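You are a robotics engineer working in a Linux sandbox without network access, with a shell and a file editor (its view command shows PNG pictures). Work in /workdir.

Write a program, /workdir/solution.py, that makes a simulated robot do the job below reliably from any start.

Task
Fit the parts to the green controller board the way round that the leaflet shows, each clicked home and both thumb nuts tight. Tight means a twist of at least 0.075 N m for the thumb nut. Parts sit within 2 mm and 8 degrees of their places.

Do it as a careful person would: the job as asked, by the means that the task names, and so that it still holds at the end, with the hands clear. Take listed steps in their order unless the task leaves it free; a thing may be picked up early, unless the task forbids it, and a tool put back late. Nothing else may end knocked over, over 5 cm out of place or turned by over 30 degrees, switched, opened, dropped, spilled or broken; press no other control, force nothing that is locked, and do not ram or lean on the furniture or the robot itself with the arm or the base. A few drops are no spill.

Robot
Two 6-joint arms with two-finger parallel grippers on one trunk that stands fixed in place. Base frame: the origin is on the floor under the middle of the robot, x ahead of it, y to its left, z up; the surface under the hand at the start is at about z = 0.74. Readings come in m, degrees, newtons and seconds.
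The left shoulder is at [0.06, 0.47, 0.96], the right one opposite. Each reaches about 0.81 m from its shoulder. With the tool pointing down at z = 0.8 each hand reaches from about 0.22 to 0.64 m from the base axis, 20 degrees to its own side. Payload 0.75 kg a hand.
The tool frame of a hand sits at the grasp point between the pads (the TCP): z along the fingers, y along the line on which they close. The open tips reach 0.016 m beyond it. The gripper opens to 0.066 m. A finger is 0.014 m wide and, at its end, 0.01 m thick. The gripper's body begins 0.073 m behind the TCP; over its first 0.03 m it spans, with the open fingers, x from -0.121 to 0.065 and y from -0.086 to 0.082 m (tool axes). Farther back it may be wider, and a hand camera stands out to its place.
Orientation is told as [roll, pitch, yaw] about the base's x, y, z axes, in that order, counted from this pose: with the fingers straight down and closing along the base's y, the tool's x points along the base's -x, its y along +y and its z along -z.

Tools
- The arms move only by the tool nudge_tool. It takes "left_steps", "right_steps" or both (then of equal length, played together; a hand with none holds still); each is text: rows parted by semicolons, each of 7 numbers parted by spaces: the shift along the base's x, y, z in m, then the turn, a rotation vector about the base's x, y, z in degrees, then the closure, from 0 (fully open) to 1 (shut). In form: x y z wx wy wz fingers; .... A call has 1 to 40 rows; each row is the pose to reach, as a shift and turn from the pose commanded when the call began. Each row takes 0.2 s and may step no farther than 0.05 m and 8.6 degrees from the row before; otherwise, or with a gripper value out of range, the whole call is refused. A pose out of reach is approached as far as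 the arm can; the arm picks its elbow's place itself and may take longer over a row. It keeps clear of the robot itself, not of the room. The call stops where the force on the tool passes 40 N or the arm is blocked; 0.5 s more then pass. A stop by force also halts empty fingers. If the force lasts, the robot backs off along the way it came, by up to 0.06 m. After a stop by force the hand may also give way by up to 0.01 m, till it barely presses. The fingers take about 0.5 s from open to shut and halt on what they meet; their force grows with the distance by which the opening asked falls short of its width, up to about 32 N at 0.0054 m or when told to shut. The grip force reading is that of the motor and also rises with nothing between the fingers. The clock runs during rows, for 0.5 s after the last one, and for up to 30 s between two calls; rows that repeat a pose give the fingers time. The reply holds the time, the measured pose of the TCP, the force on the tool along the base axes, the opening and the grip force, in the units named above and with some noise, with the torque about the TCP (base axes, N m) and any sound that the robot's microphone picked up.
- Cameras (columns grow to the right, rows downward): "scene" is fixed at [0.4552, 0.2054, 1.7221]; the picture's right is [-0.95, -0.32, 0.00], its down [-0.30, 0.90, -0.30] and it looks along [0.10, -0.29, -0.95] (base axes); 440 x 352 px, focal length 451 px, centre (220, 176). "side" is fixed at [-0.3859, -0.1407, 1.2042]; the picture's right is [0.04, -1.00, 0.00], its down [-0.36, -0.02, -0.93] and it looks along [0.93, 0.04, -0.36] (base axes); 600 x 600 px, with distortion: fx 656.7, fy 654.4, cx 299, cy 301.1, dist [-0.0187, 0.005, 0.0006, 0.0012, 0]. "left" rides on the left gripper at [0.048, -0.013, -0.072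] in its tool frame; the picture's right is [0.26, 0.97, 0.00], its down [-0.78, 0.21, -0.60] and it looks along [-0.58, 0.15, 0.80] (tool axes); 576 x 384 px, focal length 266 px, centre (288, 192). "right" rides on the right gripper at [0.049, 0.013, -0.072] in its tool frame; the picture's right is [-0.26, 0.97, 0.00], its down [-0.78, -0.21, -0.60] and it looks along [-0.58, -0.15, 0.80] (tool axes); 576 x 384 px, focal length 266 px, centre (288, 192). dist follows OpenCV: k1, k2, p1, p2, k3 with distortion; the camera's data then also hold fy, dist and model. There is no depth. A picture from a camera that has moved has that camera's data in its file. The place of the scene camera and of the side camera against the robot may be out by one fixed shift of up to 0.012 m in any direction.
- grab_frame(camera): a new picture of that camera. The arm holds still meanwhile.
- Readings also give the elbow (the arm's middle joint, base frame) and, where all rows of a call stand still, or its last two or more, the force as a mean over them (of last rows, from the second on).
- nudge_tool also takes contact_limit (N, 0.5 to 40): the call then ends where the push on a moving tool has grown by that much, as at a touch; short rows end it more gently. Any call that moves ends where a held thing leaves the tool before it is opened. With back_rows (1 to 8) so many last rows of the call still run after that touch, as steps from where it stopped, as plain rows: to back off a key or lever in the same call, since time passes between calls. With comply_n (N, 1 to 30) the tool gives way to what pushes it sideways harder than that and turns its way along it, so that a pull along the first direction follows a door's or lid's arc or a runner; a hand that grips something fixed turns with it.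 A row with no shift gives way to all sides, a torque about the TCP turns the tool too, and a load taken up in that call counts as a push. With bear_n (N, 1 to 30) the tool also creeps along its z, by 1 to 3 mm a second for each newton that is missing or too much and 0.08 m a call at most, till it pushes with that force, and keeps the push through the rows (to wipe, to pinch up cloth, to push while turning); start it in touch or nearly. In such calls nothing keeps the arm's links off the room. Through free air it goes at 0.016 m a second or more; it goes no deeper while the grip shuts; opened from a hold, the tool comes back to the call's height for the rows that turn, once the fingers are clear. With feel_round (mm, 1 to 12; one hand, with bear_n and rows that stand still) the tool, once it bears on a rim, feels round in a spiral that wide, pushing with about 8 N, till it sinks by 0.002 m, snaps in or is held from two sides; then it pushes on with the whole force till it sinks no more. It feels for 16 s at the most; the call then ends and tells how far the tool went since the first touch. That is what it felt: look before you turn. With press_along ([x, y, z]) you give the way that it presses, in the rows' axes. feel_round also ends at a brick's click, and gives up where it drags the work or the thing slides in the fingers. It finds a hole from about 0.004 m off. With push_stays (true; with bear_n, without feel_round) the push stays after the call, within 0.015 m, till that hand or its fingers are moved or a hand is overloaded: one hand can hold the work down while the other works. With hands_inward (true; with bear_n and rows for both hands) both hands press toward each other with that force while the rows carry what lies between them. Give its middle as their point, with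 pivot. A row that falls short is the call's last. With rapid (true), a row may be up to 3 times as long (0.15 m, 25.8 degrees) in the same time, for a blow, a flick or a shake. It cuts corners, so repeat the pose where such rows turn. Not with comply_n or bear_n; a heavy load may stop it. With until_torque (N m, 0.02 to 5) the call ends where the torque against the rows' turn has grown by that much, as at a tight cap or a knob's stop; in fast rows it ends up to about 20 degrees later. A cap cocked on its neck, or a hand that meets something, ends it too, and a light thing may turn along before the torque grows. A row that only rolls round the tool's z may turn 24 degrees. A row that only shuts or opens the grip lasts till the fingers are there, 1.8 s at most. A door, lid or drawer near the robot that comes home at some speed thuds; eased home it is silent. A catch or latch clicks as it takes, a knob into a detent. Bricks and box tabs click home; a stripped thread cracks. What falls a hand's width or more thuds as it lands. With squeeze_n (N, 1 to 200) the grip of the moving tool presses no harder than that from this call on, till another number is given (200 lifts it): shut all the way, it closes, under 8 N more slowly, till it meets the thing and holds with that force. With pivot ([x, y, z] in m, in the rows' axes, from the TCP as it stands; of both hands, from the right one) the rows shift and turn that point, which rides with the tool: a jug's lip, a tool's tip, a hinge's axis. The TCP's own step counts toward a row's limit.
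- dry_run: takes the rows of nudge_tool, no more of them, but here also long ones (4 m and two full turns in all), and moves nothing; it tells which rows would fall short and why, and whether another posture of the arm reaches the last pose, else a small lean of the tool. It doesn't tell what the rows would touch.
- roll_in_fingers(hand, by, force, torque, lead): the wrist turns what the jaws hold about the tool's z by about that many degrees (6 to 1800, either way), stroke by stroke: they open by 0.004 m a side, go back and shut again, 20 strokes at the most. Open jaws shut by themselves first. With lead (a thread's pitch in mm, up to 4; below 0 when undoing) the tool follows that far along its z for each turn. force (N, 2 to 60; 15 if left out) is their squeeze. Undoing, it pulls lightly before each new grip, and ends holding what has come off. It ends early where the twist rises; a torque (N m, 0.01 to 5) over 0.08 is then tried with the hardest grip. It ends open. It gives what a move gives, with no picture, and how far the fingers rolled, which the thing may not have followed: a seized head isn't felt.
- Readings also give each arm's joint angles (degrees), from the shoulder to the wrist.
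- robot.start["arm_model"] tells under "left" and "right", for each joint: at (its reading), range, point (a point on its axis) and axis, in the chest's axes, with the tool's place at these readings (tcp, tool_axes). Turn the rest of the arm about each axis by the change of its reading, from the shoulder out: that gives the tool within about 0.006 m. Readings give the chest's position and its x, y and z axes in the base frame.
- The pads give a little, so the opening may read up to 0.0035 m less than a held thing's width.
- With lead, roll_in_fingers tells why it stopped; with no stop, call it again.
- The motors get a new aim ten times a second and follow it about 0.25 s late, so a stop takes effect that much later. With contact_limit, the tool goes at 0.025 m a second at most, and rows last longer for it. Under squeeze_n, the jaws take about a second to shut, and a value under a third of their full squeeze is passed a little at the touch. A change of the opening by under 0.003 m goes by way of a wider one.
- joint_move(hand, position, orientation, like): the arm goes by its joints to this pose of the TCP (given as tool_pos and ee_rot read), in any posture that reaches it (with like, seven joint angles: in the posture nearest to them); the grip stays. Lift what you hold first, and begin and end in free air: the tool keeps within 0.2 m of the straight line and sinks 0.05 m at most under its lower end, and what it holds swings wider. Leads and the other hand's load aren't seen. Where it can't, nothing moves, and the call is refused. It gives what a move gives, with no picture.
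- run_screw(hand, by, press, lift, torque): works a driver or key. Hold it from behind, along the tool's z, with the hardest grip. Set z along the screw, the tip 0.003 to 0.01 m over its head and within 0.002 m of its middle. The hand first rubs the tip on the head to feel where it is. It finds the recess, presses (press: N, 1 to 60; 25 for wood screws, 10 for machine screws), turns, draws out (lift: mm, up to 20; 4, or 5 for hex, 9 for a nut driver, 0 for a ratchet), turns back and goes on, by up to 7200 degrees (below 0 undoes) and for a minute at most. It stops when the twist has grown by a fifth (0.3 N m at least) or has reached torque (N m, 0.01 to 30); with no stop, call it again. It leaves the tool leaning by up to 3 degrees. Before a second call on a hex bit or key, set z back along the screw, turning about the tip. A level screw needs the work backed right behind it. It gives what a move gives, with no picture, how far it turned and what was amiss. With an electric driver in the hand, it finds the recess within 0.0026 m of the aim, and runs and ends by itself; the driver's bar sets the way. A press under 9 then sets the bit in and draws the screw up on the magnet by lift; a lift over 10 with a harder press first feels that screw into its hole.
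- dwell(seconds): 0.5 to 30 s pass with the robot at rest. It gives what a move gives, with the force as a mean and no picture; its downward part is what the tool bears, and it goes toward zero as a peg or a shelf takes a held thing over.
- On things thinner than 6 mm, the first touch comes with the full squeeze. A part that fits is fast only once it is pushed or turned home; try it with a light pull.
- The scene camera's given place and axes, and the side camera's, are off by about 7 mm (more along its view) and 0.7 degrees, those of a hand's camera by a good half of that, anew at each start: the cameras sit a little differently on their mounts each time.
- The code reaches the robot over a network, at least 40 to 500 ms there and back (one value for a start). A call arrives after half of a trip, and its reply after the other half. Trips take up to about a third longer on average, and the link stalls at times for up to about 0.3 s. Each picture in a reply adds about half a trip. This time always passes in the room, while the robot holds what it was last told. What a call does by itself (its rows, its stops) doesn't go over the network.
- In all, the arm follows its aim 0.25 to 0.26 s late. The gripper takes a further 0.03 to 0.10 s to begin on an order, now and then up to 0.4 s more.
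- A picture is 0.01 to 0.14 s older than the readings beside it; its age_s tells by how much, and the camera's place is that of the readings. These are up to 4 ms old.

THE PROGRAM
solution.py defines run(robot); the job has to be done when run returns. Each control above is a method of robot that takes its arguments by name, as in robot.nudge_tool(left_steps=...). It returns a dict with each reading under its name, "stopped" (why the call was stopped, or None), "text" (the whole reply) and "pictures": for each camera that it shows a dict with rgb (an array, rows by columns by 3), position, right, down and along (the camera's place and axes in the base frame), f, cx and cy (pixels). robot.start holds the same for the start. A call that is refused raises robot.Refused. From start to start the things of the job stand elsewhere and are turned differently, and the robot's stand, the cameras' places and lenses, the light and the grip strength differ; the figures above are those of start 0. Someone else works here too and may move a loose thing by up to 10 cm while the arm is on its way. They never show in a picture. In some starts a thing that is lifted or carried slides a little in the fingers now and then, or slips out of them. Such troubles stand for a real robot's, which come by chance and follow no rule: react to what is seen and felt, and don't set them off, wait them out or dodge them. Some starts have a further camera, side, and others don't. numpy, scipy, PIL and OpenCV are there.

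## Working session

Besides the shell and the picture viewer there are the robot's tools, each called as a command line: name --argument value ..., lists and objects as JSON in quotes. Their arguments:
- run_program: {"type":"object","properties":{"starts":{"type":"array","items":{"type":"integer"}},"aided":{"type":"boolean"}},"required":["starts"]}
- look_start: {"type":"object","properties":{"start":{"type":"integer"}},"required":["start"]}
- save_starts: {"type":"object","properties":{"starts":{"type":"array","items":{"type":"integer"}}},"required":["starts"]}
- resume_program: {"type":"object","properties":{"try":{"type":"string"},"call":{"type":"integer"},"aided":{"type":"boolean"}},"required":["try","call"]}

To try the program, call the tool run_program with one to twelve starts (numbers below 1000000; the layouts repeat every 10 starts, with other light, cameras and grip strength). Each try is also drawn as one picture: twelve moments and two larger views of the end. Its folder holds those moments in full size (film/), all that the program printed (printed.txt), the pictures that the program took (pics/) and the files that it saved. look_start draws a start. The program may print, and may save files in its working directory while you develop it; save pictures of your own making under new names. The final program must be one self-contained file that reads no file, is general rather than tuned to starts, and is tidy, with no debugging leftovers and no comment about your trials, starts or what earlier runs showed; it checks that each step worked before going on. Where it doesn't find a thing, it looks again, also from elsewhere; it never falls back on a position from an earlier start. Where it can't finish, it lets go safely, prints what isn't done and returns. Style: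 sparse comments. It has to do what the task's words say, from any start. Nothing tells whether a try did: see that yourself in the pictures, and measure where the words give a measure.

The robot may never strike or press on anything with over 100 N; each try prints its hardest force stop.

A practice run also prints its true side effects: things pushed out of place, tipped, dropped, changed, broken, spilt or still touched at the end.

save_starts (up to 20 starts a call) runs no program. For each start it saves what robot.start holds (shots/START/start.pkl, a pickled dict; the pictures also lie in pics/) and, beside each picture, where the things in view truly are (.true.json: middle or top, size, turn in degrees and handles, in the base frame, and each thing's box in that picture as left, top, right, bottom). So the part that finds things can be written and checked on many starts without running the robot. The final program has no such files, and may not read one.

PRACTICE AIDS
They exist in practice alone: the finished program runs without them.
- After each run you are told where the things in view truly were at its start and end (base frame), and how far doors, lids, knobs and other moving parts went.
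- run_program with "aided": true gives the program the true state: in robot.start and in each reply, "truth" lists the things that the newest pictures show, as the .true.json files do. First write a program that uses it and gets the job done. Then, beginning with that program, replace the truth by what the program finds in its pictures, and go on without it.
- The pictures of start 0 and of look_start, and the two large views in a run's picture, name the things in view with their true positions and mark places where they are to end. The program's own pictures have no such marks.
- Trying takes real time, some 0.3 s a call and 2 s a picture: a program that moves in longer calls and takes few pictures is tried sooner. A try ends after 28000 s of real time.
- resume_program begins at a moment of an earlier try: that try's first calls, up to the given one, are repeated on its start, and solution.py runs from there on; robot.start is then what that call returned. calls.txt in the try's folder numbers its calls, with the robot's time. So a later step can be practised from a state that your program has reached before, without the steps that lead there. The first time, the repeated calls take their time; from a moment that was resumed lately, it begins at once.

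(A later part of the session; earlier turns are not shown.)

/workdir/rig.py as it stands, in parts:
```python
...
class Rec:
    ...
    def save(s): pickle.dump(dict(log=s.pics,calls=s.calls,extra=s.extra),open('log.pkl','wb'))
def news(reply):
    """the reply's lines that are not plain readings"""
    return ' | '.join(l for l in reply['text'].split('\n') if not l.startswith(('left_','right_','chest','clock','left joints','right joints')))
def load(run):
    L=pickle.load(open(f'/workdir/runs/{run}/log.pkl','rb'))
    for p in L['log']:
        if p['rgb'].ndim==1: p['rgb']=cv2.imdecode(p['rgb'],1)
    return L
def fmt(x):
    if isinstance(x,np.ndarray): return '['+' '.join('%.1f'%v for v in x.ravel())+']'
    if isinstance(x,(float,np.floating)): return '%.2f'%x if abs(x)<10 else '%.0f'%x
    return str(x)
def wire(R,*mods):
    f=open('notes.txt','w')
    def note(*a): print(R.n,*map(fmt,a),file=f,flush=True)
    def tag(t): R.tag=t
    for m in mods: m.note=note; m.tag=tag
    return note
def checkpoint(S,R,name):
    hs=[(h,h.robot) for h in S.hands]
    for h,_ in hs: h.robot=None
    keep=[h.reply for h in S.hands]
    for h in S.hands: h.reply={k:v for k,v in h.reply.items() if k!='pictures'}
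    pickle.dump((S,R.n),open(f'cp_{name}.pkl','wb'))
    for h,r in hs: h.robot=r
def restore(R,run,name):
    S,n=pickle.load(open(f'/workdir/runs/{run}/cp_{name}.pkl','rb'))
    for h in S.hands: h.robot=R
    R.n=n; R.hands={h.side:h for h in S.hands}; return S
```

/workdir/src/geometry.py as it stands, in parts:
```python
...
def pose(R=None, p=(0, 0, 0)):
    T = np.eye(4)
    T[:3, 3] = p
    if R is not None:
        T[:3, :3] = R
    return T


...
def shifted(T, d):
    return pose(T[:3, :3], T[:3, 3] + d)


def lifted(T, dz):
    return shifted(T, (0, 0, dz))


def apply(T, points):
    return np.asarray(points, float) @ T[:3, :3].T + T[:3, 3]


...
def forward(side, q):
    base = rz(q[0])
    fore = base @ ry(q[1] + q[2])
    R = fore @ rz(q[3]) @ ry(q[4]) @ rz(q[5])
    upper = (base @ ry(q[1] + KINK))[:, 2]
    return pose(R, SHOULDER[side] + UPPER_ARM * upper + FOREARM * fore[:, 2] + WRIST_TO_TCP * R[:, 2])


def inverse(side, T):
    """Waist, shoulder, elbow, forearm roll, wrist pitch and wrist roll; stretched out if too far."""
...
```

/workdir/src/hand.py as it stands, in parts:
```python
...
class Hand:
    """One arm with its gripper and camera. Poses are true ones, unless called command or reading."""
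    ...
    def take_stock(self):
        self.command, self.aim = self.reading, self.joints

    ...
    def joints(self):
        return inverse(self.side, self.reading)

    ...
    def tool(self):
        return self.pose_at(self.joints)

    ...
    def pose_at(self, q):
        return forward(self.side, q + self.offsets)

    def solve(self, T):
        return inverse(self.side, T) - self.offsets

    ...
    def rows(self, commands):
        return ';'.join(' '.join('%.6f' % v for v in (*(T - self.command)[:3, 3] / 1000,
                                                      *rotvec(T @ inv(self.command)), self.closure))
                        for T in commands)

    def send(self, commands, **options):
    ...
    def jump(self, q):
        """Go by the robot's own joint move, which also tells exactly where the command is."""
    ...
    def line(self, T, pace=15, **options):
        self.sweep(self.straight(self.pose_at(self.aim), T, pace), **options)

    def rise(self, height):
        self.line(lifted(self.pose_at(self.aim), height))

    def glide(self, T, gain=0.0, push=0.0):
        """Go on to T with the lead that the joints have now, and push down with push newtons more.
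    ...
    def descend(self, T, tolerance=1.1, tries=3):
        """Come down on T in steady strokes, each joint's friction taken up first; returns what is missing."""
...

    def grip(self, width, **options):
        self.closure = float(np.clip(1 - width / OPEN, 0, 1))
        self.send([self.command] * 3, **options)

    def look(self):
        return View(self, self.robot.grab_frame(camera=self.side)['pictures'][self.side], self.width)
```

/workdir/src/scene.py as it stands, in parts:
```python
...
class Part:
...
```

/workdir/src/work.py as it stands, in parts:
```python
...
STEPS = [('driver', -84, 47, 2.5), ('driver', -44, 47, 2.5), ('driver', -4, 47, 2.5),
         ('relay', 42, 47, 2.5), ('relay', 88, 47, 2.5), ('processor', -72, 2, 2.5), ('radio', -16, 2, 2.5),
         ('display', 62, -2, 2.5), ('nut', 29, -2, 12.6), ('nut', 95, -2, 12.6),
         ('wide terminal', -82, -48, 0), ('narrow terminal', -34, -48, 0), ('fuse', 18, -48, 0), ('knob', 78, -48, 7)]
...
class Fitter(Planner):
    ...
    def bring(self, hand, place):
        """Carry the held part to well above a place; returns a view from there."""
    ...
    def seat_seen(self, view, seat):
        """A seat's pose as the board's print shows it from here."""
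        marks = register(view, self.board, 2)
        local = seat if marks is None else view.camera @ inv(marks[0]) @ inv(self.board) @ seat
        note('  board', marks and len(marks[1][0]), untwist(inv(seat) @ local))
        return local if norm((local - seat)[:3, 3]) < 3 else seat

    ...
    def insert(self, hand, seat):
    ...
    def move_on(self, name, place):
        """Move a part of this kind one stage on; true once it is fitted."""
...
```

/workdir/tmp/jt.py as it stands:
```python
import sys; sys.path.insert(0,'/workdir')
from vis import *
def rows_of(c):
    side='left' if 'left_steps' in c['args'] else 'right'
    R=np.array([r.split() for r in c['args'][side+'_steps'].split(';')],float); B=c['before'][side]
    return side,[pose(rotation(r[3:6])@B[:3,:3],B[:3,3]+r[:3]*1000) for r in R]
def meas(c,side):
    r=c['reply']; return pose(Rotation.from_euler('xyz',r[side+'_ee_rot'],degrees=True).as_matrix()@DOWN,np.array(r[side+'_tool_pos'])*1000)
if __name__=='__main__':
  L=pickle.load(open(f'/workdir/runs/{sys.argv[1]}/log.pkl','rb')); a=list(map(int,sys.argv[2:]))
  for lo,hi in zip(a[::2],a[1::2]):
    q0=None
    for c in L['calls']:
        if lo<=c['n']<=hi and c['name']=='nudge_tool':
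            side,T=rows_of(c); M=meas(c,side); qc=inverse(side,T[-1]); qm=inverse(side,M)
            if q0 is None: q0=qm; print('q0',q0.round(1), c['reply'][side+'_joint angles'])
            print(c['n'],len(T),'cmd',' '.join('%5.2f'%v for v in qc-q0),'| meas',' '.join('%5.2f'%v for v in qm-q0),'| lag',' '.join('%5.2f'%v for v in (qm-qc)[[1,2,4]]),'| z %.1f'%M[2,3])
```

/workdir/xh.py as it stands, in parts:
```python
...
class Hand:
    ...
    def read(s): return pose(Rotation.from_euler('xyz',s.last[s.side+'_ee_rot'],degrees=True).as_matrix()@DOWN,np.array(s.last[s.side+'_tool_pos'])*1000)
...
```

run_program --starts '[21,24]' --aided true

```text
start 21: the program crashed; ended at 68 s after 46 calls; force stops 0; side effects: none; picture: runs/019_start21/film.png
truly, at the start (base frame, m): driver module middle [0.568, 0.033, 0.751], turned -101.0 degrees; driver module middle [0.508, -0.048, 0.751], turned 128.0 degrees; driver module middle [0.486, 0.014, 0.751], turned -145.0 degrees; plug-in relay middle [0.445, -0.165, 0.755], turned 0.0 degrees; plug-in relay middle [0.34, -0.239, 0.755], turned -167.0 degrees; processor module middle [0.408, -0.358, 0.747], turned 107.0 degrees; radio module middle [0.629, -0.066, 0.751], turned -112.0 degrees; wide terminal block middle [0.543, 0.124, 0.751], turned -150.0 degrees; narrow terminal block middle [0.304, -0.37, 0.751], turned -176.0 degrees; cartridge fuse middle [0.291, -0.137, 0.751], turned -82.0 degrees; display module middle [0.395, -0.091, 0.748], turned 142.0 degrees; thumb nut middle [0.466, -0.124, 0.746], turned -97.0 degrees; thumb nut middle [0.534, 0.074, 0.746], turned -177.0 degrees; push-on knob middle [0.324, -0.194, 0.748], turned -116.0 degrees; controller leaflet middle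 [0.597, -0.4, 0.873], turned -133.0 degrees
truly, at the end (base frame, m): driver module middle [0.568, 0.033, 0.751], turned -101.0 degrees; driver module middle [0.508, -0.048, 0.751], turned 128.0 degrees; driver module middle [0.486, 0.014, 0.751], turned -145.0 degrees; plug-in relay middle [0.445, -0.165, 0.755], turned 0.0 degrees; plug-in relay middle [0.34, -0.239, 0.755], turned -167.0 degrees; processor module middle [0.408, -0.358, 0.747], turned 107.0 degrees; radio module middle [0.629, -0.066, 0.751], turned -112.0 degrees; wide terminal block middle [0.543, 0.124, 0.751], turned -150.0 degrees; narrow terminal block middle [0.304, -0.37, 0.751], turned -176.0 degrees; cartridge fuse middle [0.291, -0.137, 0.751], turned -82.0 degrees; display module middle [0.395, -0.091, 0.748], turned 142.0 degrees; thumb nut middle [0.466, -0.124, 0.746], turned -97.0 degrees; thumb nut middle [0.534, 0.074, 0.746], turned -177.0 degrees; push-on knob middle [0.324, -0.194, 0.748], turned -116.0 degrees; controller leaflet middle [0.597, -0.4, 0.873], turned -133.0 degrees
Traceback (most recent call last):
  File "solution.py", line 37, in run
    try: main(R)
         ~~~~^^^
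  File "solution.py", line 27, in main
    checkpoint(S,R,k); note('STEP',k,name)
    ~~~~~~~~~~^^^^^^^
  File "/workdir/rig.py", line 49, in checkpoint
    pickle.dump((S,R.n),open(f'cp_{name}.pkl','wb'))
    ~~~~~~~~~~~^^^^^^^^^^^^^^^^^^^^^^^^^^^^^^^^^^^^^
_pickle.PicklingError: Can't pickle <class '<run_path>.X'>: import of module '<run_path>' failed

start 24: the program crashed; ended at 79 s after 48 calls; force stops 0; side effects: none; picture: runs/019_start24/film.png
truly, at the start (base frame, m): driver module middle [0.318, 0.096, 0.751], turned -118.0 degrees; driver module middle [0.33, 0.391, 0.751], turned -133.0 degrees; driver module middle [0.319, 0.344, 0.751], turned -28.0 degrees; plug-in relay middle [0.53, -0.057, 0.755], turned 58.0 degrees; plug-in relay middle [0.298, 0.139, 0.755], turned -89.0 degrees; processor module middle [0.509, 0.485, 0.747], turned 77.0 degrees; radio module middle [0.388, 0.323, 0.751], turned -112.0 degrees; wide terminal block middle [0.421, 0.377, 0.751], turned 121.0 degrees; narrow terminal block middle [0.424, 0.449, 0.751], turned 81.0 degrees; cartridge fuse middle [0.406, 0.274, 0.751], turned -26.0 degrees; display module middle [0.382, 0.022, 0.748], turned -146.0 degrees; thumb nut middle [0.368, 0.156, 0.746], turned 97.0 degrees; thumb nut middle [0.361, 0.277, 0.746], turned 177.0 degrees; push-on knob middle [0.395, 0.113, 0.748], turned -9.0 degrees; brown mailer left inner wall middle [0.385, -0.264, 0.741], turned to -0.0 degrees (shut 90.0, open 0.0); brown mailer left wall top middle [0.385, -0.293, 0.741], turned to -0.0 degrees (shut 90.0, open 0.0)
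truly, at the end (base frame, m): driver module middle [0.318, 0.096, 0.751], turned -118.0 degrees; driver module middle [0.33, 0.391, 0.751], turned -133.0 degrees; driver module middle [0.319, 0.344, 0.751], turned -28.0 degrees; plug-in relay middle [0.53, -0.057, 0.755], turned 58.0 degrees; plug-in relay middle [0.298, 0.139, 0.755], turned -89.0 degrees; processor module middle [0.509, 0.485, 0.747], turned 77.0 degrees; radio module middle [0.388, 0.323, 0.751], turned -112.0 degrees; wide terminal block middle [0.421, 0.377, 0.751], turned 121.0 degrees; narrow terminal block middle [0.424, 0.449, 0.751], turned 81.0 degrees; cartridge fuse middle [0.406, 0.274, 0.751], turned -26.0 degrees; display module middle [0.382, 0.022, 0.748], turned -146.0 degrees; thumb nut middle [0.368, 0.156, 0.746], turned 97.0 degrees; thumb nut middle [0.361, 0.277, 0.746], turned 177.0 degrees; push-on knob middle [0.395, 0.113, 0.748], turned -9.0 degrees; controller leaflet middle [0.758, 0.301, 0.873], turned -73.0 degrees; brown mailer left front ear middle [0.314, -0.333, 0.741], turned to -0.0 degrees (shut 90.0, open 0.0)
truly, parts that move: brown mailer left inner wall turns from 90 (shut) to 0 (open) degrees: -0 at the start, -0 to -0 on the way, -0 at the end; brown mailer left wall top turns from 90 (shut) to 0 (open) degrees: -0 at the start, -0 to -0 on the way, -0 at the end; brown mailer left front ear turns from 90 (shut) to 0 (open) degrees: -0 at the start, -0 to -0 on the way, -0 at the end; brown mailer front wall turns from 90 (shut) to 0 (open) degrees: 0 at the start, 0 to 0 on the way, 0 at the end; brown mailer left outer wall turns from 90 (shut) to 0 (open) degrees: -0 at the start, -0 to -0 on the way, -0 at the end
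Traceback (most recent call last):
  File "solution.py", line 37, in run
    try: main(R)
         ~~~~^^^
  File "solution.py", line 27, in main
    checkpoint(S,R,k); note('STEP',k,name)
    ~~~~~~~~~~^^^^^^^
  File "/workdir/rig.py", line 49, in checkpoint
    pickle.dump((S,R.n),open(f'cp_{name}.pkl','wb'))
    ~~~~~~~~~~~^^^^^^^^^^^^^^^^^^^^^^^^^^^^^^^^^^^^^
_pickle.PicklingError: Can't pickle <class '<run_path>.X'>: import of module '<run_path>' failed
```

```bash
cd /workdir && sed -n '3,400p' runs/019_start21/notes.txt | grep -v -E "sight|inspect|board" | cut -c1-420
```

```text
(no output)
```

```bash
cd /workdir && sed -i 's/S=X(R)/Fitter.screw=X.screw; S=Fitter(R)/' solution.py
```

```text
(no output)
```

run_program --starts '[21]' --aided true

```text
start 21: the program ran to its end; ended at 761 s after 350 calls; force stops 0; side effects: none; picture: runs/020_start21/film.png
truly, at the start (base frame, m): driver module middle [0.568, 0.033, 0.751], turned -101.0 degrees; driver module middle [0.508, -0.048, 0.751], turned 128.0 degrees; driver module middle [0.486, 0.014, 0.751], turned -145.0 degrees; plug-in relay middle [0.445, -0.165, 0.755], turned 0.0 degrees; plug-in relay middle [0.34, -0.239, 0.755], turned -167.0 degrees; processor module middle [0.408, -0.358, 0.747], turned 107.0 degrees; radio module middle [0.629, -0.066, 0.751], turned -112.0 degrees; wide terminal block middle [0.543, 0.124, 0.751], turned -150.0 degrees; narrow terminal block middle [0.304, -0.37, 0.751], turned -176.0 degrees; cartridge fuse middle [0.291, -0.137, 0.751], turned -82.0 degrees; display module middle [0.395, -0.091, 0.748], turned 142.0 degrees; thumb nut middle [0.466, -0.124, 0.746], turned -97.0 degrees; thumb nut middle [0.534, 0.074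, 0.746], turned -177.0 degrees; push-on knob middle [0.324, -0.194, 0.748], turned -116.0 degrees; controller leaflet middle [0.597, -0.4, 0.873], turned -133.0 degrees
truly, at the end (base frame, m): driver module middle [0.568, 0.033, 0.751], turned -101.0 degrees; driver module middle [0.606, -0.2, 0.774], turned -135.0 degrees; driver module middle [0.485, 0.081, 0.751], turned -149.0 degrees; plug-in relay middle [0.445, -0.165, 0.755], turned 0.0 degrees; plug-in relay middle [0.34, -0.239, 0.755], turned -167.0 degrees; processor module middle [0.408, -0.358, 0.747], turned 107.0 degrees; radio module middle [0.525, -0.217, 0.776], turned -140.0 degrees; wide terminal block middle [0.543, 0.124, 0.751], turned -150.0 degrees; narrow terminal block middle [0.304, -0.37, 0.751], turned -176.0 degrees; cartridge fuse middle [0.291, -0.137, 0.751], turned -82.0 degrees; display module middle [0.468, -0.269, 0.773], turned -134.0 degrees; thumb nut middle [0.491, -0.246, 0.786], turned -125.0 degrees; thumb nut middle [0.444, -0.292, 0.785], turned 26.0 degrees; push-on knob middle [0.324, -0.194, 0.748], turned -116.0 degrees; controller leaflet middle [0.597, -0.4, 0.873], turned -133.0 degrees
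truly, parts that move: brown mailer left inner wall turns from 90 (shut) to 0 (open) degrees: -0 at the start, -0 to -0 on the way, -0 at the end
```

```bash
cd /workdir && sed -n '3,400p' runs/020_start21/notes.txt | grep -v -E "sight|inspect|board" | cut -c1-520
```

```text
46 STEP 0 driver
49 SETBACK the driver is not where it was
54 plan driver right False 7.66 12 [502.9 -42.2 751.0]
66   down [-0.4 0.0 1.0]
68   width -1.30 [-0.1 0.0 0.4 0.0 -0.1 0.0]
69   hand 84 0.57 [0.3 0.0 -0.1]
72   hand 62 0.52 [-0.0 0.0 -0.1]
76   set down [1.6 0.8 0.5]
82 plan driver right True 1.51 18 [368.4 -161.9 751.0]
89   down [-0.5 -1.3 -0.3]
91   width -1.30 [0.1 0.1 0.5 0.0 0.0 0.0]
92   hand 40 0.54 [0.6 0.0 0.2]
95   hand 32 0.56 [0.3 0.0 -1.0]
109   over [0.3 0.6 -0.6]
110     in [-0.1 0.3 7.1] 8.30
111     0 [-0.2 0.3 6.9] 12 False
112     5 [-0.1 0.7 5.9] 15 False
113     5 [0.7 0.9 0.3] 17 True
118 STEP 6 radio
122 plan radio right False 14 42 [624.1 -59.0 751.5]
139   down [-2.7 -0.1 -1.5]
139 SETBACK the fingers did not get round the radio
142 plan radio right False 14 42 [624.2 -58.9 751.5]
154   down [0.3 0.3 -2.0]
156   width -1.20 [1.7 -0.2 0.8 0.2 0.2 0.3]
157   hand 99 0.46 [-2.0 0.0 1.8]
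160   hand 75 0.32 [0.3 0.0 0.3]
164   set down [0.7 1.8 1.0]
172 plan radio right True 0.48 0.00 [367.8 -160.0 751.5]
179   down [0.0 0.3 0.8]
181   width -1.10 [0.4 -0.4 0.7 0.1 0.1 0.0]
182   hand 163 0.57 [0.3 0.0 0.0]
185   hand 154 0.60 [-0.0 0.0 0.4]
189   over [0.7 0.4 -0.3]
190     in [0.8 0.6 5.1] 7.50
191     0 [0.3 0.5 3.8] 8.70 False
192     5 [-0.1 0.5 2.7] 11 False
193     5 [-0.2 0.6 1.5] 18 False
204   press 0.07 [0.2 0.1 1.0]
206     0 [-0.2 0.2 2.0] 7.50 False
207     5 [-0.4 -0.0 0.4] 9.80 True
210 STEP 7 display
214 plan display right True 0.46 0.00 [390.4 -85.8 748.0]
221   down [0.6 0.6 0.2]
223   width -1.10 [0.6 -0.2 0.4 0.1 0.1 0.0]
224   hand 723 0.78 [0.3 0.0 0.0]
227   hand 638 0.73 [0.0 0.0 -0.7]
231   over [-0.2 0.6 -0.0]
232     in [-0.4 0.2 4.8] 6.50
233     0 [-0.6 0.3 3.9] 9.30 False
234     5 [-0.5 0.4 3.5] 11 False
235     5 [0.4 0.3 1.3] 12 False
236     5 [1.1 0.3 -0.6] 16 True
241 STEP 8 nut
245 plan nut right True 4.14 0.00 [461.9 -118.5 746.5]
252   down [0.7 0.0 0.4]
254   width -1.20 [0.3 0.4 0.5 -0.1 0.0 0.1]
255   hand 203 0.48 [0.9 0.0 0.0]
258   hand 191 0.44 [0.0 0.0 -0.4]
258 held [1.3 0.0 22.2]
262   over [0.2 -0.5 0.5]
262 entry [-0.2 -0.5 7.5] 5.40 16 
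263       [(array([30.7,  3.3, 26.5]), 0, -31.0)]
264 down [0.1 -0.1 4.4] 7.90 16 
265       [(array([31.4,  4. , 23.5]), 0, -31.0)]
266 down [-0.0 -0.0 4.3] 11 16 
267       [(array([31.4,  4. , 23.5]), 0, -31.0)]
268 roll 180 [-12.6 -17.5 -17.8] 1.58 0.00 fingers rolled: 106.0 | strokes: 2 | stopped: the grip shut on nothing
269       [(array([31.4,  4. , 23.5]), 0, -125.0)]
270 roll 360 [-12.5 -17.3 -18.0] 1.22 0.00 fingers rolled: 0.0 | strokes: 0 | stopped: the jaws are shut, and hold nothing
271       [(array([31.4,  4. , 23.5]), 0, -125.0)]
272 roll 720 [-12.3 -17.2 -18.2] 1.14 0.00 fingers rolled: 0.0 | strokes: 0 | stopped: the jaws are shut, and hold nothing
273       [(array([31.4,  4. , 23.5]), 0, -125.0)]
274 roll 1800 [-12.3 -17.2 -18.3] 1.23 0.00 fingers rolled: 0.0 | strokes: 0 | stopped: the jaws are shut, and hold nothing
275       [(array([31.4,  4. , 23.5]), 0, -125.0)]
276 roll 1800 [-12.3 -17.2 -18.4] 0.99 0.00 fingers rolled: 0.0 | strokes: 0 | stopped: the jaws are shut, and hold nothing
277       [(array([31.4,  4. , 23.5]), 0, -125.0)]
278 roll 1800 [-12.3 -17.2 -18.5] 1.16 0.00 fingers rolled: 0.0 | strokes: 0 | stopped: the jaws are shut, and hold nothing
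279       [(array([31.4,  4. , 23.5]), 0, -125.0)]
281 end [-8.2 -20.5 5.3] -7.50 0.00 
282       [(array([31.4,  4. , 23.5]), 0, -125.0)]
282 STEP 9 nut
286 plan nut right False 15 48 [528.7 80.0 746.5]
295   down [0.5 0.8 0.6]
297   width -0.80 [0.2 -0.2 0.2 -0.0 -0.0 -0.0]
298   hand 169 0.49 [-0.2 0.0 0.2]
301   hand 170 0.43 [0.1 0.0 0.1]
305   set down [0.8 1.1 0.8]
313 plan nut right True 3.61 0.00 [368.5 -160.8 746.5]
320   down [-0.3 -1.0 0.5]
322   width -1.30 [0.4 -1.0 0.7 0.3 -0.0 0.1]
323   hand 198 0.46 [-0.1 0.0 0.0]
326   hand 184 0.38 [-0.0 0.0 -0.4]
326 held [2.2 0.0 21.8]
330   over [-0.2 -0.3 0.0]
330 entry [-0.3 -0.1 8.0] 4.40 16 
331       [(array([31.4,  4. , 23.5]), 0, -125.0), (array([97.1,  2.8, 26.5]), 1, 90.0)]
332 down [-0.2 0.3 5.1] 7.90 16 
333       [(array([31.4,  4. , 23.5]), 0, -125.0), (array([97.1,  2.8, 23.5]), 0, 90.0)]
334 down [-0.3 0.4 4.9] 14 16 
335       [(array([31.4,  4. , 23.5]), 0, -125.0), (array([97.1,  2.8, 23.5]), 0, 90.0)]
336 roll 180 [2.5 0.7 4.5] -0.50 16 fingers rolled: 173.0 | strokes: 7 | stopped: the arm has no room for the strokes
337       [(array([31.4,  4. , 23.5]), 0, -125.0), (array([97.1,  2.8, 23.5]), 0, -79.0)]
338 roll 360 [3.0 0.5 4.0] -0.90 16 fingers rolled: 14.0 | strokes: 3 | stopped: the arm has no room for the strokes
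339       [(array([31.4,  4. , 23.5]), 0, -125.0), (array([97.1,  2.8, 23.5]), 0, -93.0)]
340 roll 720 [2.7 1.0 3.2] 0.00 16 fingers rolled: 2.0 | strokes: 3 | stopped: the arm has no room for the strokes
341       [(array([31.4,  4. , 23.5]), 0, -125.0), (array([97.1,  2.8, 23.5]), 0, -94.0)]
342 roll 1800 [3.9 0.3 1.7] 0.27 16 fingers rolled: 3.0 | strokes: 3 | stopped: the arm has no room for the strokes
343       [(array([31.4,  4. , 23.5]), 0, -125.0), (array([97.1,  2.8, 23.5]), 0, -94.0)]
344 roll 1800 [3.2 -7.0 -7.3] 4.85 25 fingers rolled: 239.0 | strokes: 5 | stopped: the grip shut on nothing
345       [(array([31.4,  4. , 23.5]), 0, -125.0), (array([97.1,  2.8, 22.5]), 0, 31.0)]
346 roll 1800 [5.4 -6.8 -7.1] 7.99 20 fingers rolled: 0.0 | strokes: 0 | stopped: the jaws are shut, and hold nothing
347       [(array([31.4,  4. , 23.5]), 0, -125.0), (array([97.1,  2.8, 22.5]), 0, 27.0)]
349 end [9.0 -5.1 21.3] -7.70 20 
350       [(array([31.4,  4. , 23.5]), 0, -125.0), (array([97.1,  2.8, 22.5]), 0, 26.0)]
```

```bash
cd /workdir && python - <<E
import pickle,sys
sys.path.insert(0,'/workdir'); sys.path.insert(0,'/workdir/tmp')
from jt import *
L=pickle.load(open('runs/020_start21/log.pkl','rb'))
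for c in L['calls']:
    if 266<=c['n']<=268 or 334<=c['n']<=346:
        r=c['reply']; print(c['n'],c['name'],r['clock'],r['right_joint angles'],r['right_tool_pos'],r['right_ee_rot'],r['right_force'],r['right_ft_torque'],r['right_gripper_width'])
        if c['n'] in(266,334): print('   cmd',inverse('right',rows_of(c)[1][-1]).round(1),rows_of(c)[1][-1][:3,3])
        if c['n'] in (336,): print(r['text'][-420:],r.keys())
E
```

```text
266 nudge_tool 380.9 [28.6, 38.2, 0.0, 83.7, -2.1, 58.1, -77.3] [0.491, -0.242, 0.801] [-0.4, 1.7, 107.0] [2.7, 1.2, 11.4] [-0.26, 0.41, -0.04] 0.0156
   cmd [ 28.6  38.2  83.9  -2.   57.3 -77.3] [ 491.59 -241.06  799.96]
268 roll_in_fingers 430.4 [30.2, 41.8, 0.0, 81.6, 0.3, 56.5, 129.2] [0.4873, -0.2207, 0.7787] [-0.1, 0.2, -99.2] [-1.3, 0.2, 2.1] [0.04, 0.1, -0.07] 0.0
334 nudge_tool 519.3 [25.2, 28.8, 0.0, 101.4, -0.5, 49.4, -21.3] [0.4471, -0.2891, 0.8007] [-0.5, -0.3, 46.8] [3.6, 0.5, 14.1] [-0.18, 0.43, -0.07] 0.0156
   cmd [ 25.5  28.8 101.8  -0.7  48.6 -20.9] [ 446.52 -287.94  799.27]
336 roll_in_fingers 568.8 [24.6, 28.8, 0.0, 101.5, 0.7, 50.0, 175.2] [0.4453, -0.2914, 0.8003] [-0.6, -0.3, -151.1] [-3.0, 1.2, -0.5] [-0.01, -0.28, 0.05] 0.0161
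6, -0.3, -151.1]
right_force: [-3.0, 1.2, -0.5]
right_ft_torque: [-0.01, -0.28, 0.05]
right_gripper_width: 0.0161
right_finger_force: 12.5
right_joint angles: [24.6, 28.8, 0.0, 101.5, 0.7, 50.0, 175.2]
right_elbow: [0.2408, -0.3873, 1.1908]
chest position: [0.0001, 0.0, 0.9598]
chest axes: [[1.0, 0.0, 0.0], [0.0, 1.0, 0.0], [0.0, 0.0, 1.0]]
fingers rolled: 173.0
strokes: 7
stopped: the arm has no room for the strokes dict_keys(['stopped', 'text', 'clock', 'left_tool_pos', 'left_ee_rot', 'left_force', 'left_ft_torque', 'left_gripper_width', 'left_finger_force', 'left_joint angles', 'left_elbow', 'right_tool_pos', 'right_ee_rot', 'right_force', 'right_ft_torque', 'right_gripper_width', 'right_finger_force', 'right_joint angles', 'right_elbow', 'chest position', 'chest axes', 'fingers rolled', 'strokes'])
338 roll_in_fingers 593.5 [24.6, 28.8, 0.0, 101.7, 0.7, 49.7, 155.6] [0.4448, -0.2916, 0.7998] [-0.6, 0.0, -131.5] [4.8, 1.5, -0.9] [-0.18, -0.04, 0.08] 0.0163
340 roll_in_fingers 622.2 [23.8, 28.7, 0.0, 102.1, 3.0, 48.9, 175.2] [0.4451, -0.2918, 0.7988] [-2.2, 0.4, -153.5] [-2.4, 2.8, 0.0] [-0.05, -0.3, 0.03] 0.0165
342 roll_in_fingers 661.0 [23.4, 28.6, 0.0, 102.7, 4.2, 48.3, 174.6] [0.4437, -0.2922, 0.7973] [-3.1, 0.6, -154.1] [-0.1, -1.5, 0.3] [-0.06, 0.2, -0.03] 0.0164
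344 roll_in_fingers 756.9 [23.7, 30.2, 0.0, 102.1, 5.9, 48.9, 26.6] [0.4389, -0.2866, 0.7882] [3.3, 3.1, -6.8] [-2.8, 5.0, 5.3] [-0.1, 0.24, 0.09] 0.0252
346 roll_in_fingers 759.0 [23.7, 30.2, 0.0, 102.1, 5.7, 49.4, 26.6] [0.4376, -0.2883, 0.7884] [2.9, 3.4, -6.7] [-5.0, 1.5, 5.8] [0.27, 0.06, -0.02] 0.0203
```

```bash
cd /workdir
python - <<'E'
s=open('src/hand.py').read()
s=s.replace('''    def grip(self''','''    def rest(self):
        """Move the command to the middle of the joints' friction, so that the arm stops creeping."""
        q = self.joints
        sag = (0, 0.0023 * norm((self.tool[:3, 3] - SHOULDER[self.side])[:2]), 0.28, 0, 0, 0)
        self.send([forward(self.side, q - sag)])
        self.aim = q

    def spin(self, angle, pace=22, **options):
        """Roll the wrist alone to this angle."""
        start = inverse(self.side, self.command)
        rolls = np.linspace(start[5], angle, int(abs(angle - start[5]) / pace) + 2)[1:]
        for batch in np.array_split(rolls, int(abs(angle - start[5]) / 165) + 1):
            self.send([forward(self.side, np.r_[start[:5], roll]) for roll in batch], **options)
        self.aim = np.r_[self.aim[:5], angle]

    def grip(self''')
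open('src/hand.py','w').write(s)
E
cat > solution.py <<'E'
import sys; sys.path.insert(0,'/workdir')
from rig import *
import work
from work import *
def nut_truth(R,S): return ' '.join('%s t%d y%d'%(fmt(apply(inv(S.board),np.array(t['centre'])*1000)),t['tilt'],t['yaw']) for t in R.truth or [] if t['name']=='thumb nut' and t['centre'][2]>0.76)
def screw(self,hand,seat):
    R=hand.robot; note=work.note; depth=6.5
    seat=self.seat_seen(self.bring(hand,seat),seat); T=seat@inv(hand.load.T); note('held',hand.load.T[:3,3])
    note('  over',hand.descend(lifted(T,depth+1.5))); R.tag='nut'
    def show(label,look=False):
        r=hand.reply; note(label,(hand.tool@pose(None,(0,0,15.6))-seat)[:3,3],'F',hand.force,'tz',r[hand.side+'_ft_torque'][2],'w',hand.width,r[hand.side+'_finger_force'],'q5',hand.joints[5],news(r)[:200])
        if look: hand.look(); note('     ',nut_truth(R,self))
    hand.glide(lifted(T,depth-3),.4); show('down',1)
    hand.spin(hand.aim[5]+100,12); show('first',1)
    hand.load=None; hand.rest(); hand.grip(25); show('open')
    def place(tips):
        U=pose(DOWN,seat[:3,3]+(0,0,tips+15.6)); q=hand.solve(U); q[5]=-150; return hand.pose_at(q)@pose(None,(-0.5,0,0))
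    hand.rise(25); hand.spin(-150); note('  centre',hand.descend(place(10.5))); hand.rest(); show('rest')
    tight=0
    for k in range(12):
        hand.grip(0); show('grip')
        try:
            hand.spin(150,until_torque=0.1); show('turned',1)
        except Setback as e:
            show('STOP',1); tight+=1; hand.rest()
            if tight>=2:
                for j in range(4):
                    hand.spin(hand.joints[5]+3*(j+1),3); show('more',1)
                break
        hand.grip(25); hand.spin(-150); show('back')
        goal=place(max(8.5,10.5-0.6*(k+1))); e=(goal-hand.tool)[:3,3]
        if norm(e)>2: hand.rise(25); note('  centre',hand.descend(goal)); hand.rest(); show('rest')
    hand.grip(25); hand.rise(30); show('end',1); self.fitted.append(Part('nut',seat))
Fitter.screw=screw
def main(R):
    note=wire(R,work)
    S=restore(R,'020_start21',8)
    for k,(name,*place) in enumerate(STEPS):
        if k not in (8,): continue
        checkpoint(S,R,k); note('STEP',k,name)
        for attempt in range(6):
            try:
                if S.move_on(name,place): break
            except Setback as e:
                note('SETBACK',e)
                return
def run(robot):
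    R=Rec(robot)
    try: main(R)
    finally: R.save()
E
sed -n 239,243p runs/020_start21/calls.txt | cut -c1-150
```

```text
239 349.1 s nudge_tool
240 350.4 s nudge_tool
241 350.5 s grab_frame
242 354.0 s nudge_tool
243 355.4 s nudge_tool
```

resume_program --try "020_start21" --call 241 --aided true

```text
start 21: the program ran to its end; ended at 592 s after 174 calls; force stops 0; side effects: none; picture: runs/021_start21/film.png
truly, at the start (base frame, m): driver module middle [0.568, 0.033, 0.751], turned -101.0 degrees; driver module middle [0.508, -0.048, 0.751], turned 128.0 degrees; driver module middle [0.486, 0.014, 0.751], turned -145.0 degrees; plug-in relay middle [0.445, -0.165, 0.755], turned 0.0 degrees; plug-in relay middle [0.34, -0.239, 0.755], turned -167.0 degrees; processor module middle [0.408, -0.358, 0.747], turned 107.0 degrees; radio module middle [0.629, -0.066, 0.751], turned -112.0 degrees; wide terminal block middle [0.543, 0.124, 0.751], turned -150.0 degrees; narrow terminal block middle [0.304, -0.37, 0.751], turned -176.0 degrees; cartridge fuse middle [0.291, -0.137, 0.751], turned -82.0 degrees; display module middle [0.395, -0.091, 0.748], turned 142.0 degrees; thumb nut middle [0.466, -0.124, 0.746], turned -97.0 degrees; thumb nut middle [0.534, 0.074, 0.746], turned -177.0 degrees; push-on knob middle [0.324, -0.194, 0.748], turned -116.0 degrees; controller leaflet middle [0.597, -0.4, 0.873], turned -133.0 degrees
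truly, at the end (base frame, m): driver module middle [0.568, 0.033, 0.751], turned -101.0 degrees; driver module middle [0.606, -0.2, 0.775], turned -135.0 degrees; driver module middle [0.485, 0.081, 0.751], turned -149.0 degrees; plug-in relay middle [0.445, -0.165, 0.755], turned 0.0 degrees; plug-in relay middle [0.34, -0.239, 0.755], turned -167.0 degrees; processor module middle [0.408, -0.358, 0.747], turned 107.0 degrees; radio module middle [0.526, -0.217, 0.776], turned -135.0 degrees; wide terminal block middle [0.543, 0.124, 0.751], turned -150.0 degrees; narrow terminal block middle [0.304, -0.37, 0.751], turned -176.0 degrees; cartridge fuse middle [0.291, -0.137, 0.751], turned -82.0 degrees; display module middle [0.468, -0.269, 0.772], turned -135.0 degrees; thumb nut middle [0.491, -0.246, 0.781], turned -31.0 degrees; thumb nut middle [0.534, 0.074, 0.746], turned -177.0 degrees; push-on knob middle [0.324, -0.194, 0.748], turned -116.0 degrees; controller leaflet middle [0.597, -0.4, 0.873], turned -133.0 degrees
```

```bash
cd /workdir && d=$(ls -d runs/021*); echo $d; cat $d/notes.txt | grep -v -E "sight|inspect|board" | cut -c1-220
```

```text
runs/021_start21
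241 STEP 8 nut
245 plan nut right True 4.14 0.00 [462.0 -118.5 746.5]
257   down [0.1 0.4 -0.2]
259   width -1.30 [0.3 0.1 0.7 -0.1 0.1 -0.0]
260   hand 200 0.46 [0.5 0.0 0.0]
263   hand 192 0.48 [0.0 0.0 -0.2]
263 held [1.5 0.0 22.6]
267   over [-0.3 -0.1 0.6]
268 down [-0.2 1.3 11.5] F [4.2 2.1 9.5] tz -0.02 w 16 34 q5 -77 
269       [31.4 4.0 23.5] t0 y-31
270 first [1.7 -0.1 11.4] F [-2.5 -2.6 5.8] tz 0.03 w 16 33 q5 22 
271       [31.4 4.0 23.5] t0 y-131
273 open [1.7 -0.1 11.6] F [-4.0 -2.1 -0.9] tz 0.00 w 25 0.00 q5 22 
285   centre [0.2 0.2 0.3]
286 rest [-1.0 -0.1 10.1] F [-3.6 -1.6 -0.7] tz -0.09 w 25 0.00 q5 -150 
287 grip [-1.0 -0.3 10.1] F [-7.3 -4.1 0.1] tz 0.00 w 16 33 q5 -150 
289 turned [-0.6 -1.4 10.0] F [1.6 -0.3 -0.4] tz 0.05 w 16 32 q5 149 
290       [31.4 4.0 22.5] t0 y-71
293 back [-1.0 -0.3 10.2] F [-1.1 -0.2 -1.2] tz -0.05 w 25 0.00 q5 -149 
294 grip [-0.9 -0.2 10.3] F [-3.0 -1.3 -0.3] tz 0.00 w 16 33 q5 -150 
296 turned [-0.6 -1.4 9.7] F [0.7 -0.8 -0.4] tz 0.05 w 16 33 q5 149 
297       [31.4 4.0 22.5] t0 y-12
300 back [-0.0 -0.2 9.9] F [9.1 3.7 0.3] tz -0.02 w 24 0.00 q5 -149 
301 grip [-0.0 -0.3 9.9] F [2.1 0.8 -0.1] tz -0.06 w 16 33 q5 -150 
303 turned [-0.2 -0.7 9.4] F [1.9 -0.3 0.6] tz 0.03 w 16 34 q5 149 
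304       [31.4 4.0 21.5] t0 y47
307 back [-0.8 -0.4 9.9] F [3.2 1.7 -0.3] tz 0.00 w 25 0.00 q5 -149 
308 grip [-0.8 -0.6 9.9] F [-2.8 -1.3 0.1] tz -0.04 w 16 33 q5 -150 
310 turned [-0.5 -1.1 9.4] F [-2.3 -1.0 -0.2] tz 0.03 w 16 33 q5 149 
311       [31.4 4.0 20.5] t0 y106
314 back [-0.7 -0.7 9.5] F [1.6 0.2 -0.5] tz -0.02 w 24 0.10 q5 -149 
315 grip [-0.7 -0.4 9.5] F [-2.1 -1.5 -0.0] tz -0.08 w 16 33 q5 -149 
317 turned [-0.6 -1.2 9.1] F [-3.4 -1.9 -0.1] tz 0.08 w 16 33 q5 149 
318       [31.4 4.0 20.5] t0 y166
321 back [-0.6 -0.5 9.8] F [3.7 2.2 -0.2] tz 0.00 w 25 0.10 q5 -149 
322 grip [-0.5 -0.5 9.8] F [1.6 0.7 0.0] tz -0.06 w 16 33 q5 -150 
324 turned [-0.4 -0.8 9.4] F [3.5 0.5 0.3] tz 0.02 w 16 33 q5 149 
325       [31.4 4.0 19.5] t0 y-135
328 back [-0.2 -0.9 9.2] F [8.4 5.1 -0.4] tz -0.01 w 24 0.10 q5 -149 
329 grip [-0.2 -0.6 9.2] F [1.6 1.1 -0.1] tz -0.04 w 16 32 q5 -150 
331 STOP [-0.1 -0.7 9.1] F [1.6 0.7 0.4] tz -0.17 w 16 33 q5 143 stopped in row 7 (right hand): the torque grew by the amount asked; the commanded pose is now the measured one
332       [31.4 4.0 18.5] t0 y-32
336 back [4.5 0.1 15.8] F [9.9 5.5 -0.5] tz 0.00 w 25 0.00 q5 -149 
341   centre [0.5 0.0 0.6]
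342 rest [0.9 -1.7 11.9] F [-8.2 -5.2 -3.4] tz -0.03 w 25 0.10 q5 -149 
343 grip [1.6 0.3 13.9] F [-5.4 -2.9 -2.1] tz 0.01 w 0.20 26 q5 -149 
345 turned [3.0 0.9 13.4] F [7.8 3.0 -0.3] tz 0.04 w 0.20 26 q5 149 
346       [31.4 4.0 18.5] t0 y-32
349 back [4.7 1.0 17.0] F [10.6 5.9 -0.6] tz -0.06 w 25 0.00 q5 -149 
354   centre [0.5 0.1 -0.2]
355 rest [1.0 -2.3 12.9] F [-6.8 -4.9 -2.8] tz 0.00 w 25 0.00 q5 -149 
356 grip [1.9 -1.5 14.8] F [-7.6 -4.9 -3.6] tz 0.02 w 0.20 26 q5 -149 
358 turned [2.5 2.4 13.3] F [9.4 5.1 -2.3] tz -0.02 w 0.20 26 q5 149 
359       [31.4 4.0 18.5] t0 y-32
362 back [4.6 0.9 17.9] F [9.3 4.4 -0.7] tz 0.03 w 25 0.10 q5 -149 
367   centre [0.4 -0.1 -0.0]
368 rest [0.5 0.4 13.2] F [-8.8 -5.1 -2.8] tz -0.01 w 25 0.00 q5 -149 
369 grip [1.3 0.7 14.1] F [-5.9 -4.0 -2.4] tz -0.04 w 0.10 26 q5 -149 
371 turned [2.5 1.0 13.3] F [13.1 6.9 0.1] tz -0.01 w 0.10 26 q5 149 
372       [31.4 4.0 18.5] t0 y-32
375 back [5.0 2.5 18.6] F [10.1 5.3 0.4] tz -0.04 w 25 0.00 q5 -149 
380   centre [0.2 0.7 0.3]
381 rest [0.3 -2.3 12.3] F [-7.2 -4.4 -4.1] tz -0.02 w 25 0.00 q5 -149 
382 grip [0.0 1.0 14.1] F [-6.8 -3.2 -3.2] tz 0.00 w 0.00 26 q5 -149 
384 turned [2.5 0.9 13.2] F [9.8 5.8 1.5] tz -0.04 w 0.00 26 q5 149 
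385       [31.4 4.0 18.5] t0 y-31
388 back [3.7 -0.1 15.9] F [7.3 3.7 -0.5] tz -0.06 w 25 0.10 q5 -149 
398   centre [0.8 0.6 -0.1]
399 rest [-0.4 -3.1 11.6] F [-7.1 -4.2 -4.1] tz -0.06 w 25 0.00 q5 -149 
400 grip [0.4 -0.1 14.0] F [1.5 1.4 -2.2] tz -0.01 w 0.00 26 q5 -149 
402 turned [2.8 0.7 13.3] F [13.1 6.5 -0.2] tz -0.03 w 0.00 26 q5 149 
403       [31.4 4.0 18.5] t0 y-31
406 back [3.9 0.4 17.9] F [10.6 4.4 1.1] tz -0.07 w 25 0.10 q5 -149 
411   centre [0.7 0.7 0.8]
412 rest [1.3 -1.1 12.5] F [-8.7 -5.3 -2.2] tz -0.05 w 25 0.00 q5 -150 
414 end [3.7 0.1 44.9] F [-1.6 -0.9 -7.6] tz 0.05 w 25 0.10 q5 -149 
415       [31.4 4.0 18.5] t0 y-31
```

```bash
cd /workdir
cat > solution.py <<'E'
import sys; sys.path.insert(0,'/workdir')
from rig import *
import work
from work import *
def nut_truth(R,S): return ' '.join('z%.0f y%d'%(t['centre'][2]*1000,t['yaw']) for t in R.truth or [] if t['name']=='thumb nut' and t['centre'][2]>0.76)
def main(R):
    note=wire(R,work)
    S=restore(R,'021_start21',8); hand=S.main; hand.reply=R.start; hand.take_stock(); hand.closure=1
    def show(label,look=True):
        r=hand.reply; t0=r[hand.side+'_ft_torque'][2]
        if look: hand.look()
        note(label,'z',hand.tool[2,3],'tz',t0,'w',hand.width,r[hand.side+'_finger_force'],'q5 %.1f cmd %.1f'%(hand.joints[5],inverse(hand.side,hand.command)[5]),nut_truth(R,S),news(r)[:200])
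    q=hand.joints; hand.jump(q-(0,1.1,0.28,0,0,0)); hand.aim=q; show('sync')
    hand.grip(0,squeeze_n=12); show('12')
    hand.spin(60); show('free')
    for k in range(9): hand.spin(hand.aim[5]+8); show('step')
    for F in (12,16,22,200):
        hand.grip(25); hand.spin(-60); hand.grip(0,squeeze_n=F); show('squeeze %d'%F)
        hand.spin(-55,3); show('  5'); hand.spin(-35,8); show('  25'); hand.spin(30); show('  90'); hand.send([hand.command]*5); show('  wait')
    hand.grip(25); show('open'); hand.rise(30)
def run(robot):
    R=Rec(robot)
    try: main(R)
    finally: R.save()
E
sed -n 327,331p runs/021_start21/calls.txt | cut -c1-150
```

```text
327 472.9 s nudge_tool
328 474.8 s nudge_tool
329 476.2 s nudge_tool
330 479.1 s nudge_tool
331 481.4 s nudge_tool
```

resume_program --try "021_start21" --call 329 --aided true

```text
start 21: the program ran to its end; ended at 537 s after 77 calls; force stops 0; side effects: none; picture: runs/022_start21/film.png
truly, at the start (base frame, m): driver module middle [0.568, 0.033, 0.751], turned -101.0 degrees; driver module middle [0.508, -0.048, 0.751], turned 128.0 degrees; driver module middle [0.486, 0.014, 0.751], turned -145.0 degrees; plug-in relay middle [0.445, -0.165, 0.755], turned 0.0 degrees; plug-in relay middle [0.34, -0.239, 0.755], turned -167.0 degrees; processor module middle [0.408, -0.358, 0.747], turned 107.0 degrees; radio module middle [0.629, -0.066, 0.751], turned -112.0 degrees; wide terminal block middle [0.543, 0.124, 0.751], turned -150.0 degrees; narrow terminal block middle [0.304, -0.37, 0.751], turned -176.0 degrees; cartridge fuse middle [0.291, -0.137, 0.751], turned -82.0 degrees; display module middle [0.395, -0.091, 0.748], turned 142.0 degrees; thumb nut middle [0.466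, -0.124, 0.746], turned -97.0 degrees; thumb nut middle [0.534, 0.074, 0.746], turned -177.0 degrees; push-on knob middle [0.324, -0.194, 0.748], turned -116.0 degrees; controller leaflet middle [0.597, -0.4, 0.873], turned -133.0 degrees
truly, at the end (base frame, m): driver module middle [0.568, 0.033, 0.751], turned -101.0 degrees; driver module middle [0.606, -0.2, 0.775], turned -135.0 degrees; driver module middle [0.485, 0.081, 0.751], turned -149.0 degrees; plug-in relay middle [0.445, -0.165, 0.755], turned 0.0 degrees; plug-in relay middle [0.34, -0.239, 0.755], turned -167.0 degrees; processor module middle [0.408, -0.358, 0.747], turned 107.0 degrees; radio module middle [0.526, -0.217, 0.776], turned -135.0 degrees; wide terminal block middle [0.543, 0.124, 0.751], turned -150.0 degrees; narrow terminal block middle [0.304, -0.37, 0.751], turned -176.0 degrees; cartridge fuse middle [0.291, -0.137, 0.751], turned -82.0 degrees; display module middle [0.468, -0.269, 0.772], turned -135.0 degrees; thumb nut middle [0.491, -0.246, 0.781], turned -31.0 degrees; thumb nut middle [0.534, 0.074, 0.746], turned -177.0 degrees; push-on knob middle [0.324, -0.194, 0.748], turned -116.0 degrees; controller leaflet middle [0.597, -0.4, 0.873], turned -133.0 degrees
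```

```bash
cd /workdir && d=$(ls -d runs/022*); echo $d; cat $d/notes.txt | cut -c1-220
```

```text
runs/022_start21
243 sync z 800 tz -0.04 w 16 33 q5 -149.9 cmd -149.9 z782 y-134 
245 12 z 800 tz -0.02 w 16 15 q5 -150.0 cmd -149.9 z782 y-134 
248 free z 800 tz 0.12 w 16 14 q5 59.3 cmd 60.0 z782 y16 
250 step z 800 tz -0.01 w 16 14 q5 67.8 cmd 68.0 z781 y7 
252 step z 800 tz 0.00 w 16 14 q5 76.0 cmd 76.0 z781 y-1 
254 step z 800 tz 0.04 w 16 14 q5 83.6 cmd 84.0 z781 y-9 
256 step z 800 tz 0.09 w 16 15 q5 91.5 cmd 92.0 z781 y-16 
258 step z 800 tz 0.17 w 16 15 q5 98.8 cmd 100.0 z781 y-20 
260 step z 800 tz 0.04 w 16 14 q5 107.8 cmd 108.0 z781 y-20 
262 step z 800 tz 0.07 w 16 13 q5 115.6 cmd 116.0 z781 y-20 
264 step z 800 tz 0.10 w 16 13 q5 123.4 cmd 124.0 z781 y-20 
266 step z 800 tz 0.11 w 16 13 q5 131.7 cmd 132.0 z781 y-20 
271 squeeze 12 z 800 tz -0.02 w 16 10 q5 -59.7 cmd -60.0 z781 y-20 
273   5 z 800 tz 0.14 w 16 10 q5 -55.5 cmd -55.0 z781 y-20 
275   25 z 800 tz 0.08 w 16 11 q5 -35.6 cmd -35.0 z781 y-20 
277   90 z 800 tz 0.04 w 16 10 q5 29.3 cmd 30.0 z781 y-20 
279   wait z 800 tz 0.06 w 16 9.90 q5 29.7 cmd 30.0 z781 y-20 
283 squeeze 16 z 800 tz -0.03 w 16 16 q5 -59.8 cmd -60.0 z781 y-20 
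285   5 z 800 tz 0.05 w 16 15 q5 -55.3 cmd -55.0 z781 y-20 
287   25 z 800 tz 0.14 w 16 16 q5 -35.4 cmd -35.0 z781 y-23 
289   90 z 800 tz 0.11 w 16 16 q5 29.1 cmd 30.0 z781 y-29 
291   wait z 800 tz 0.13 w 16 16 q5 29.9 cmd 30.0 z781 y-29 
295 squeeze 22 z 799 tz 0.01 w 16 20 q5 -60.0 cmd -60.0 z781 y-29 
297   5 z 799 tz 0.10 w 16 18 q5 -55.5 cmd -55.0 z781 y-29 
299   25 z 799 tz 0.18 w 16 20 q5 -35.8 cmd -35.0 z781 y-31 
301   90 z 799 tz 0.13 w 16 20 q5 28.7 cmd 30.0 z781 y-31 
303   wait z 799 tz 0.15 w 16 19 q5 29.4 cmd 30.0 z781 y-31 
307 squeeze 200 z 800 tz -0.02 w 16 33 q5 -59.8 cmd -60.0 z781 y-31 
309   5 z 800 tz 0.06 w 16 33 q5 -55.5 cmd -55.0 z781 y-31 
311   25 z 800 tz 0.27 w 16 33 q5 -36.0 cmd -35.0 z781 y-31 
313   90 z 800 tz 0.22 w 16 33 q5 28.8 cmd 30.0 z781 y-31 
315   wait z 800 tz 0.11 w 16 33 q5 29.5 cmd 30.0 z781 y-31 
317 open z 800 tz 0.00 w 25 0.00 q5 30.3 cmd 30.0 z781 y-31 
```

```bash
cd /workdir
cat > solution.py <<'E'
import sys; sys.path.insert(0,'/workdir')
from rig import *
import work
from work import *
def nut_truth(R,S): return ' '.join('%s t%d y%d'%(fmt(apply(inv(S.board),np.array(t['centre'])*1000)),t['tilt'],t['yaw']) for t in R.truth or [] if t['name']=='thumb nut' and t['centre'][2]>0.76)
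def screw(self,hand,seat):
    R=hand.robot; note=work.note; depth=6.5
    seat=self.seat_seen(self.bring(hand,seat),seat); T=seat@inv(hand.load.T); note('held',hand.load.T[:3,3])
    def show(label,look=False):
        r=hand.reply; 
        if look: hand.look()
        note(label,(hand.tool@hand.load.T-seat)[:3,3],'F',hand.force,news(r)[:300],nut_truth(R,self) if look else '')
    for off in ((1.2,0),(0,-1.8),(-2.4,0),(0,3),(3.6,0)):
        U=shifted(T,(*off,0)); hand.descend(lifted(U,depth+1.5),0.9); show('over %s'%(off,))
        hand.glide(lifted(U,depth-3),.4); show('  down'); hand.glide(lifted(U,depth-4.5)); show('  down',1)
        if off[0]<3: hand.line(lifted(U,30))
    hand.reply=R.nudge_tool(right_steps=hand.rows([hand.command]*3),bear_n=8,feel_round=5); hand.take_stock(); show('feel',1)
    q=hand.joints; hand.jump(q-(0,0.3,0,0,0,0)); hand.aim=q; show('sync')
    hand.spin(hand.aim[5]+160); show('turned',1)
    hand.rest(); show('rest')
    for k in range(3): hand.rise(4); show('pull',1)
    hand.load=None; hand.rest(); hand.grip(25); hand.rise(30); hand.look(); note(nut_truth(R,self))
Fitter.screw=screw
def main(R):
    note=wire(R,work)
    S=restore(R,'020_start21',8)
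    S.move_on('nut',STEPS[8][1:])
def run(robot):
    R=Rec(robot)
    try: main(R)
    finally: R.save()
E
```

```text
(no output)
```

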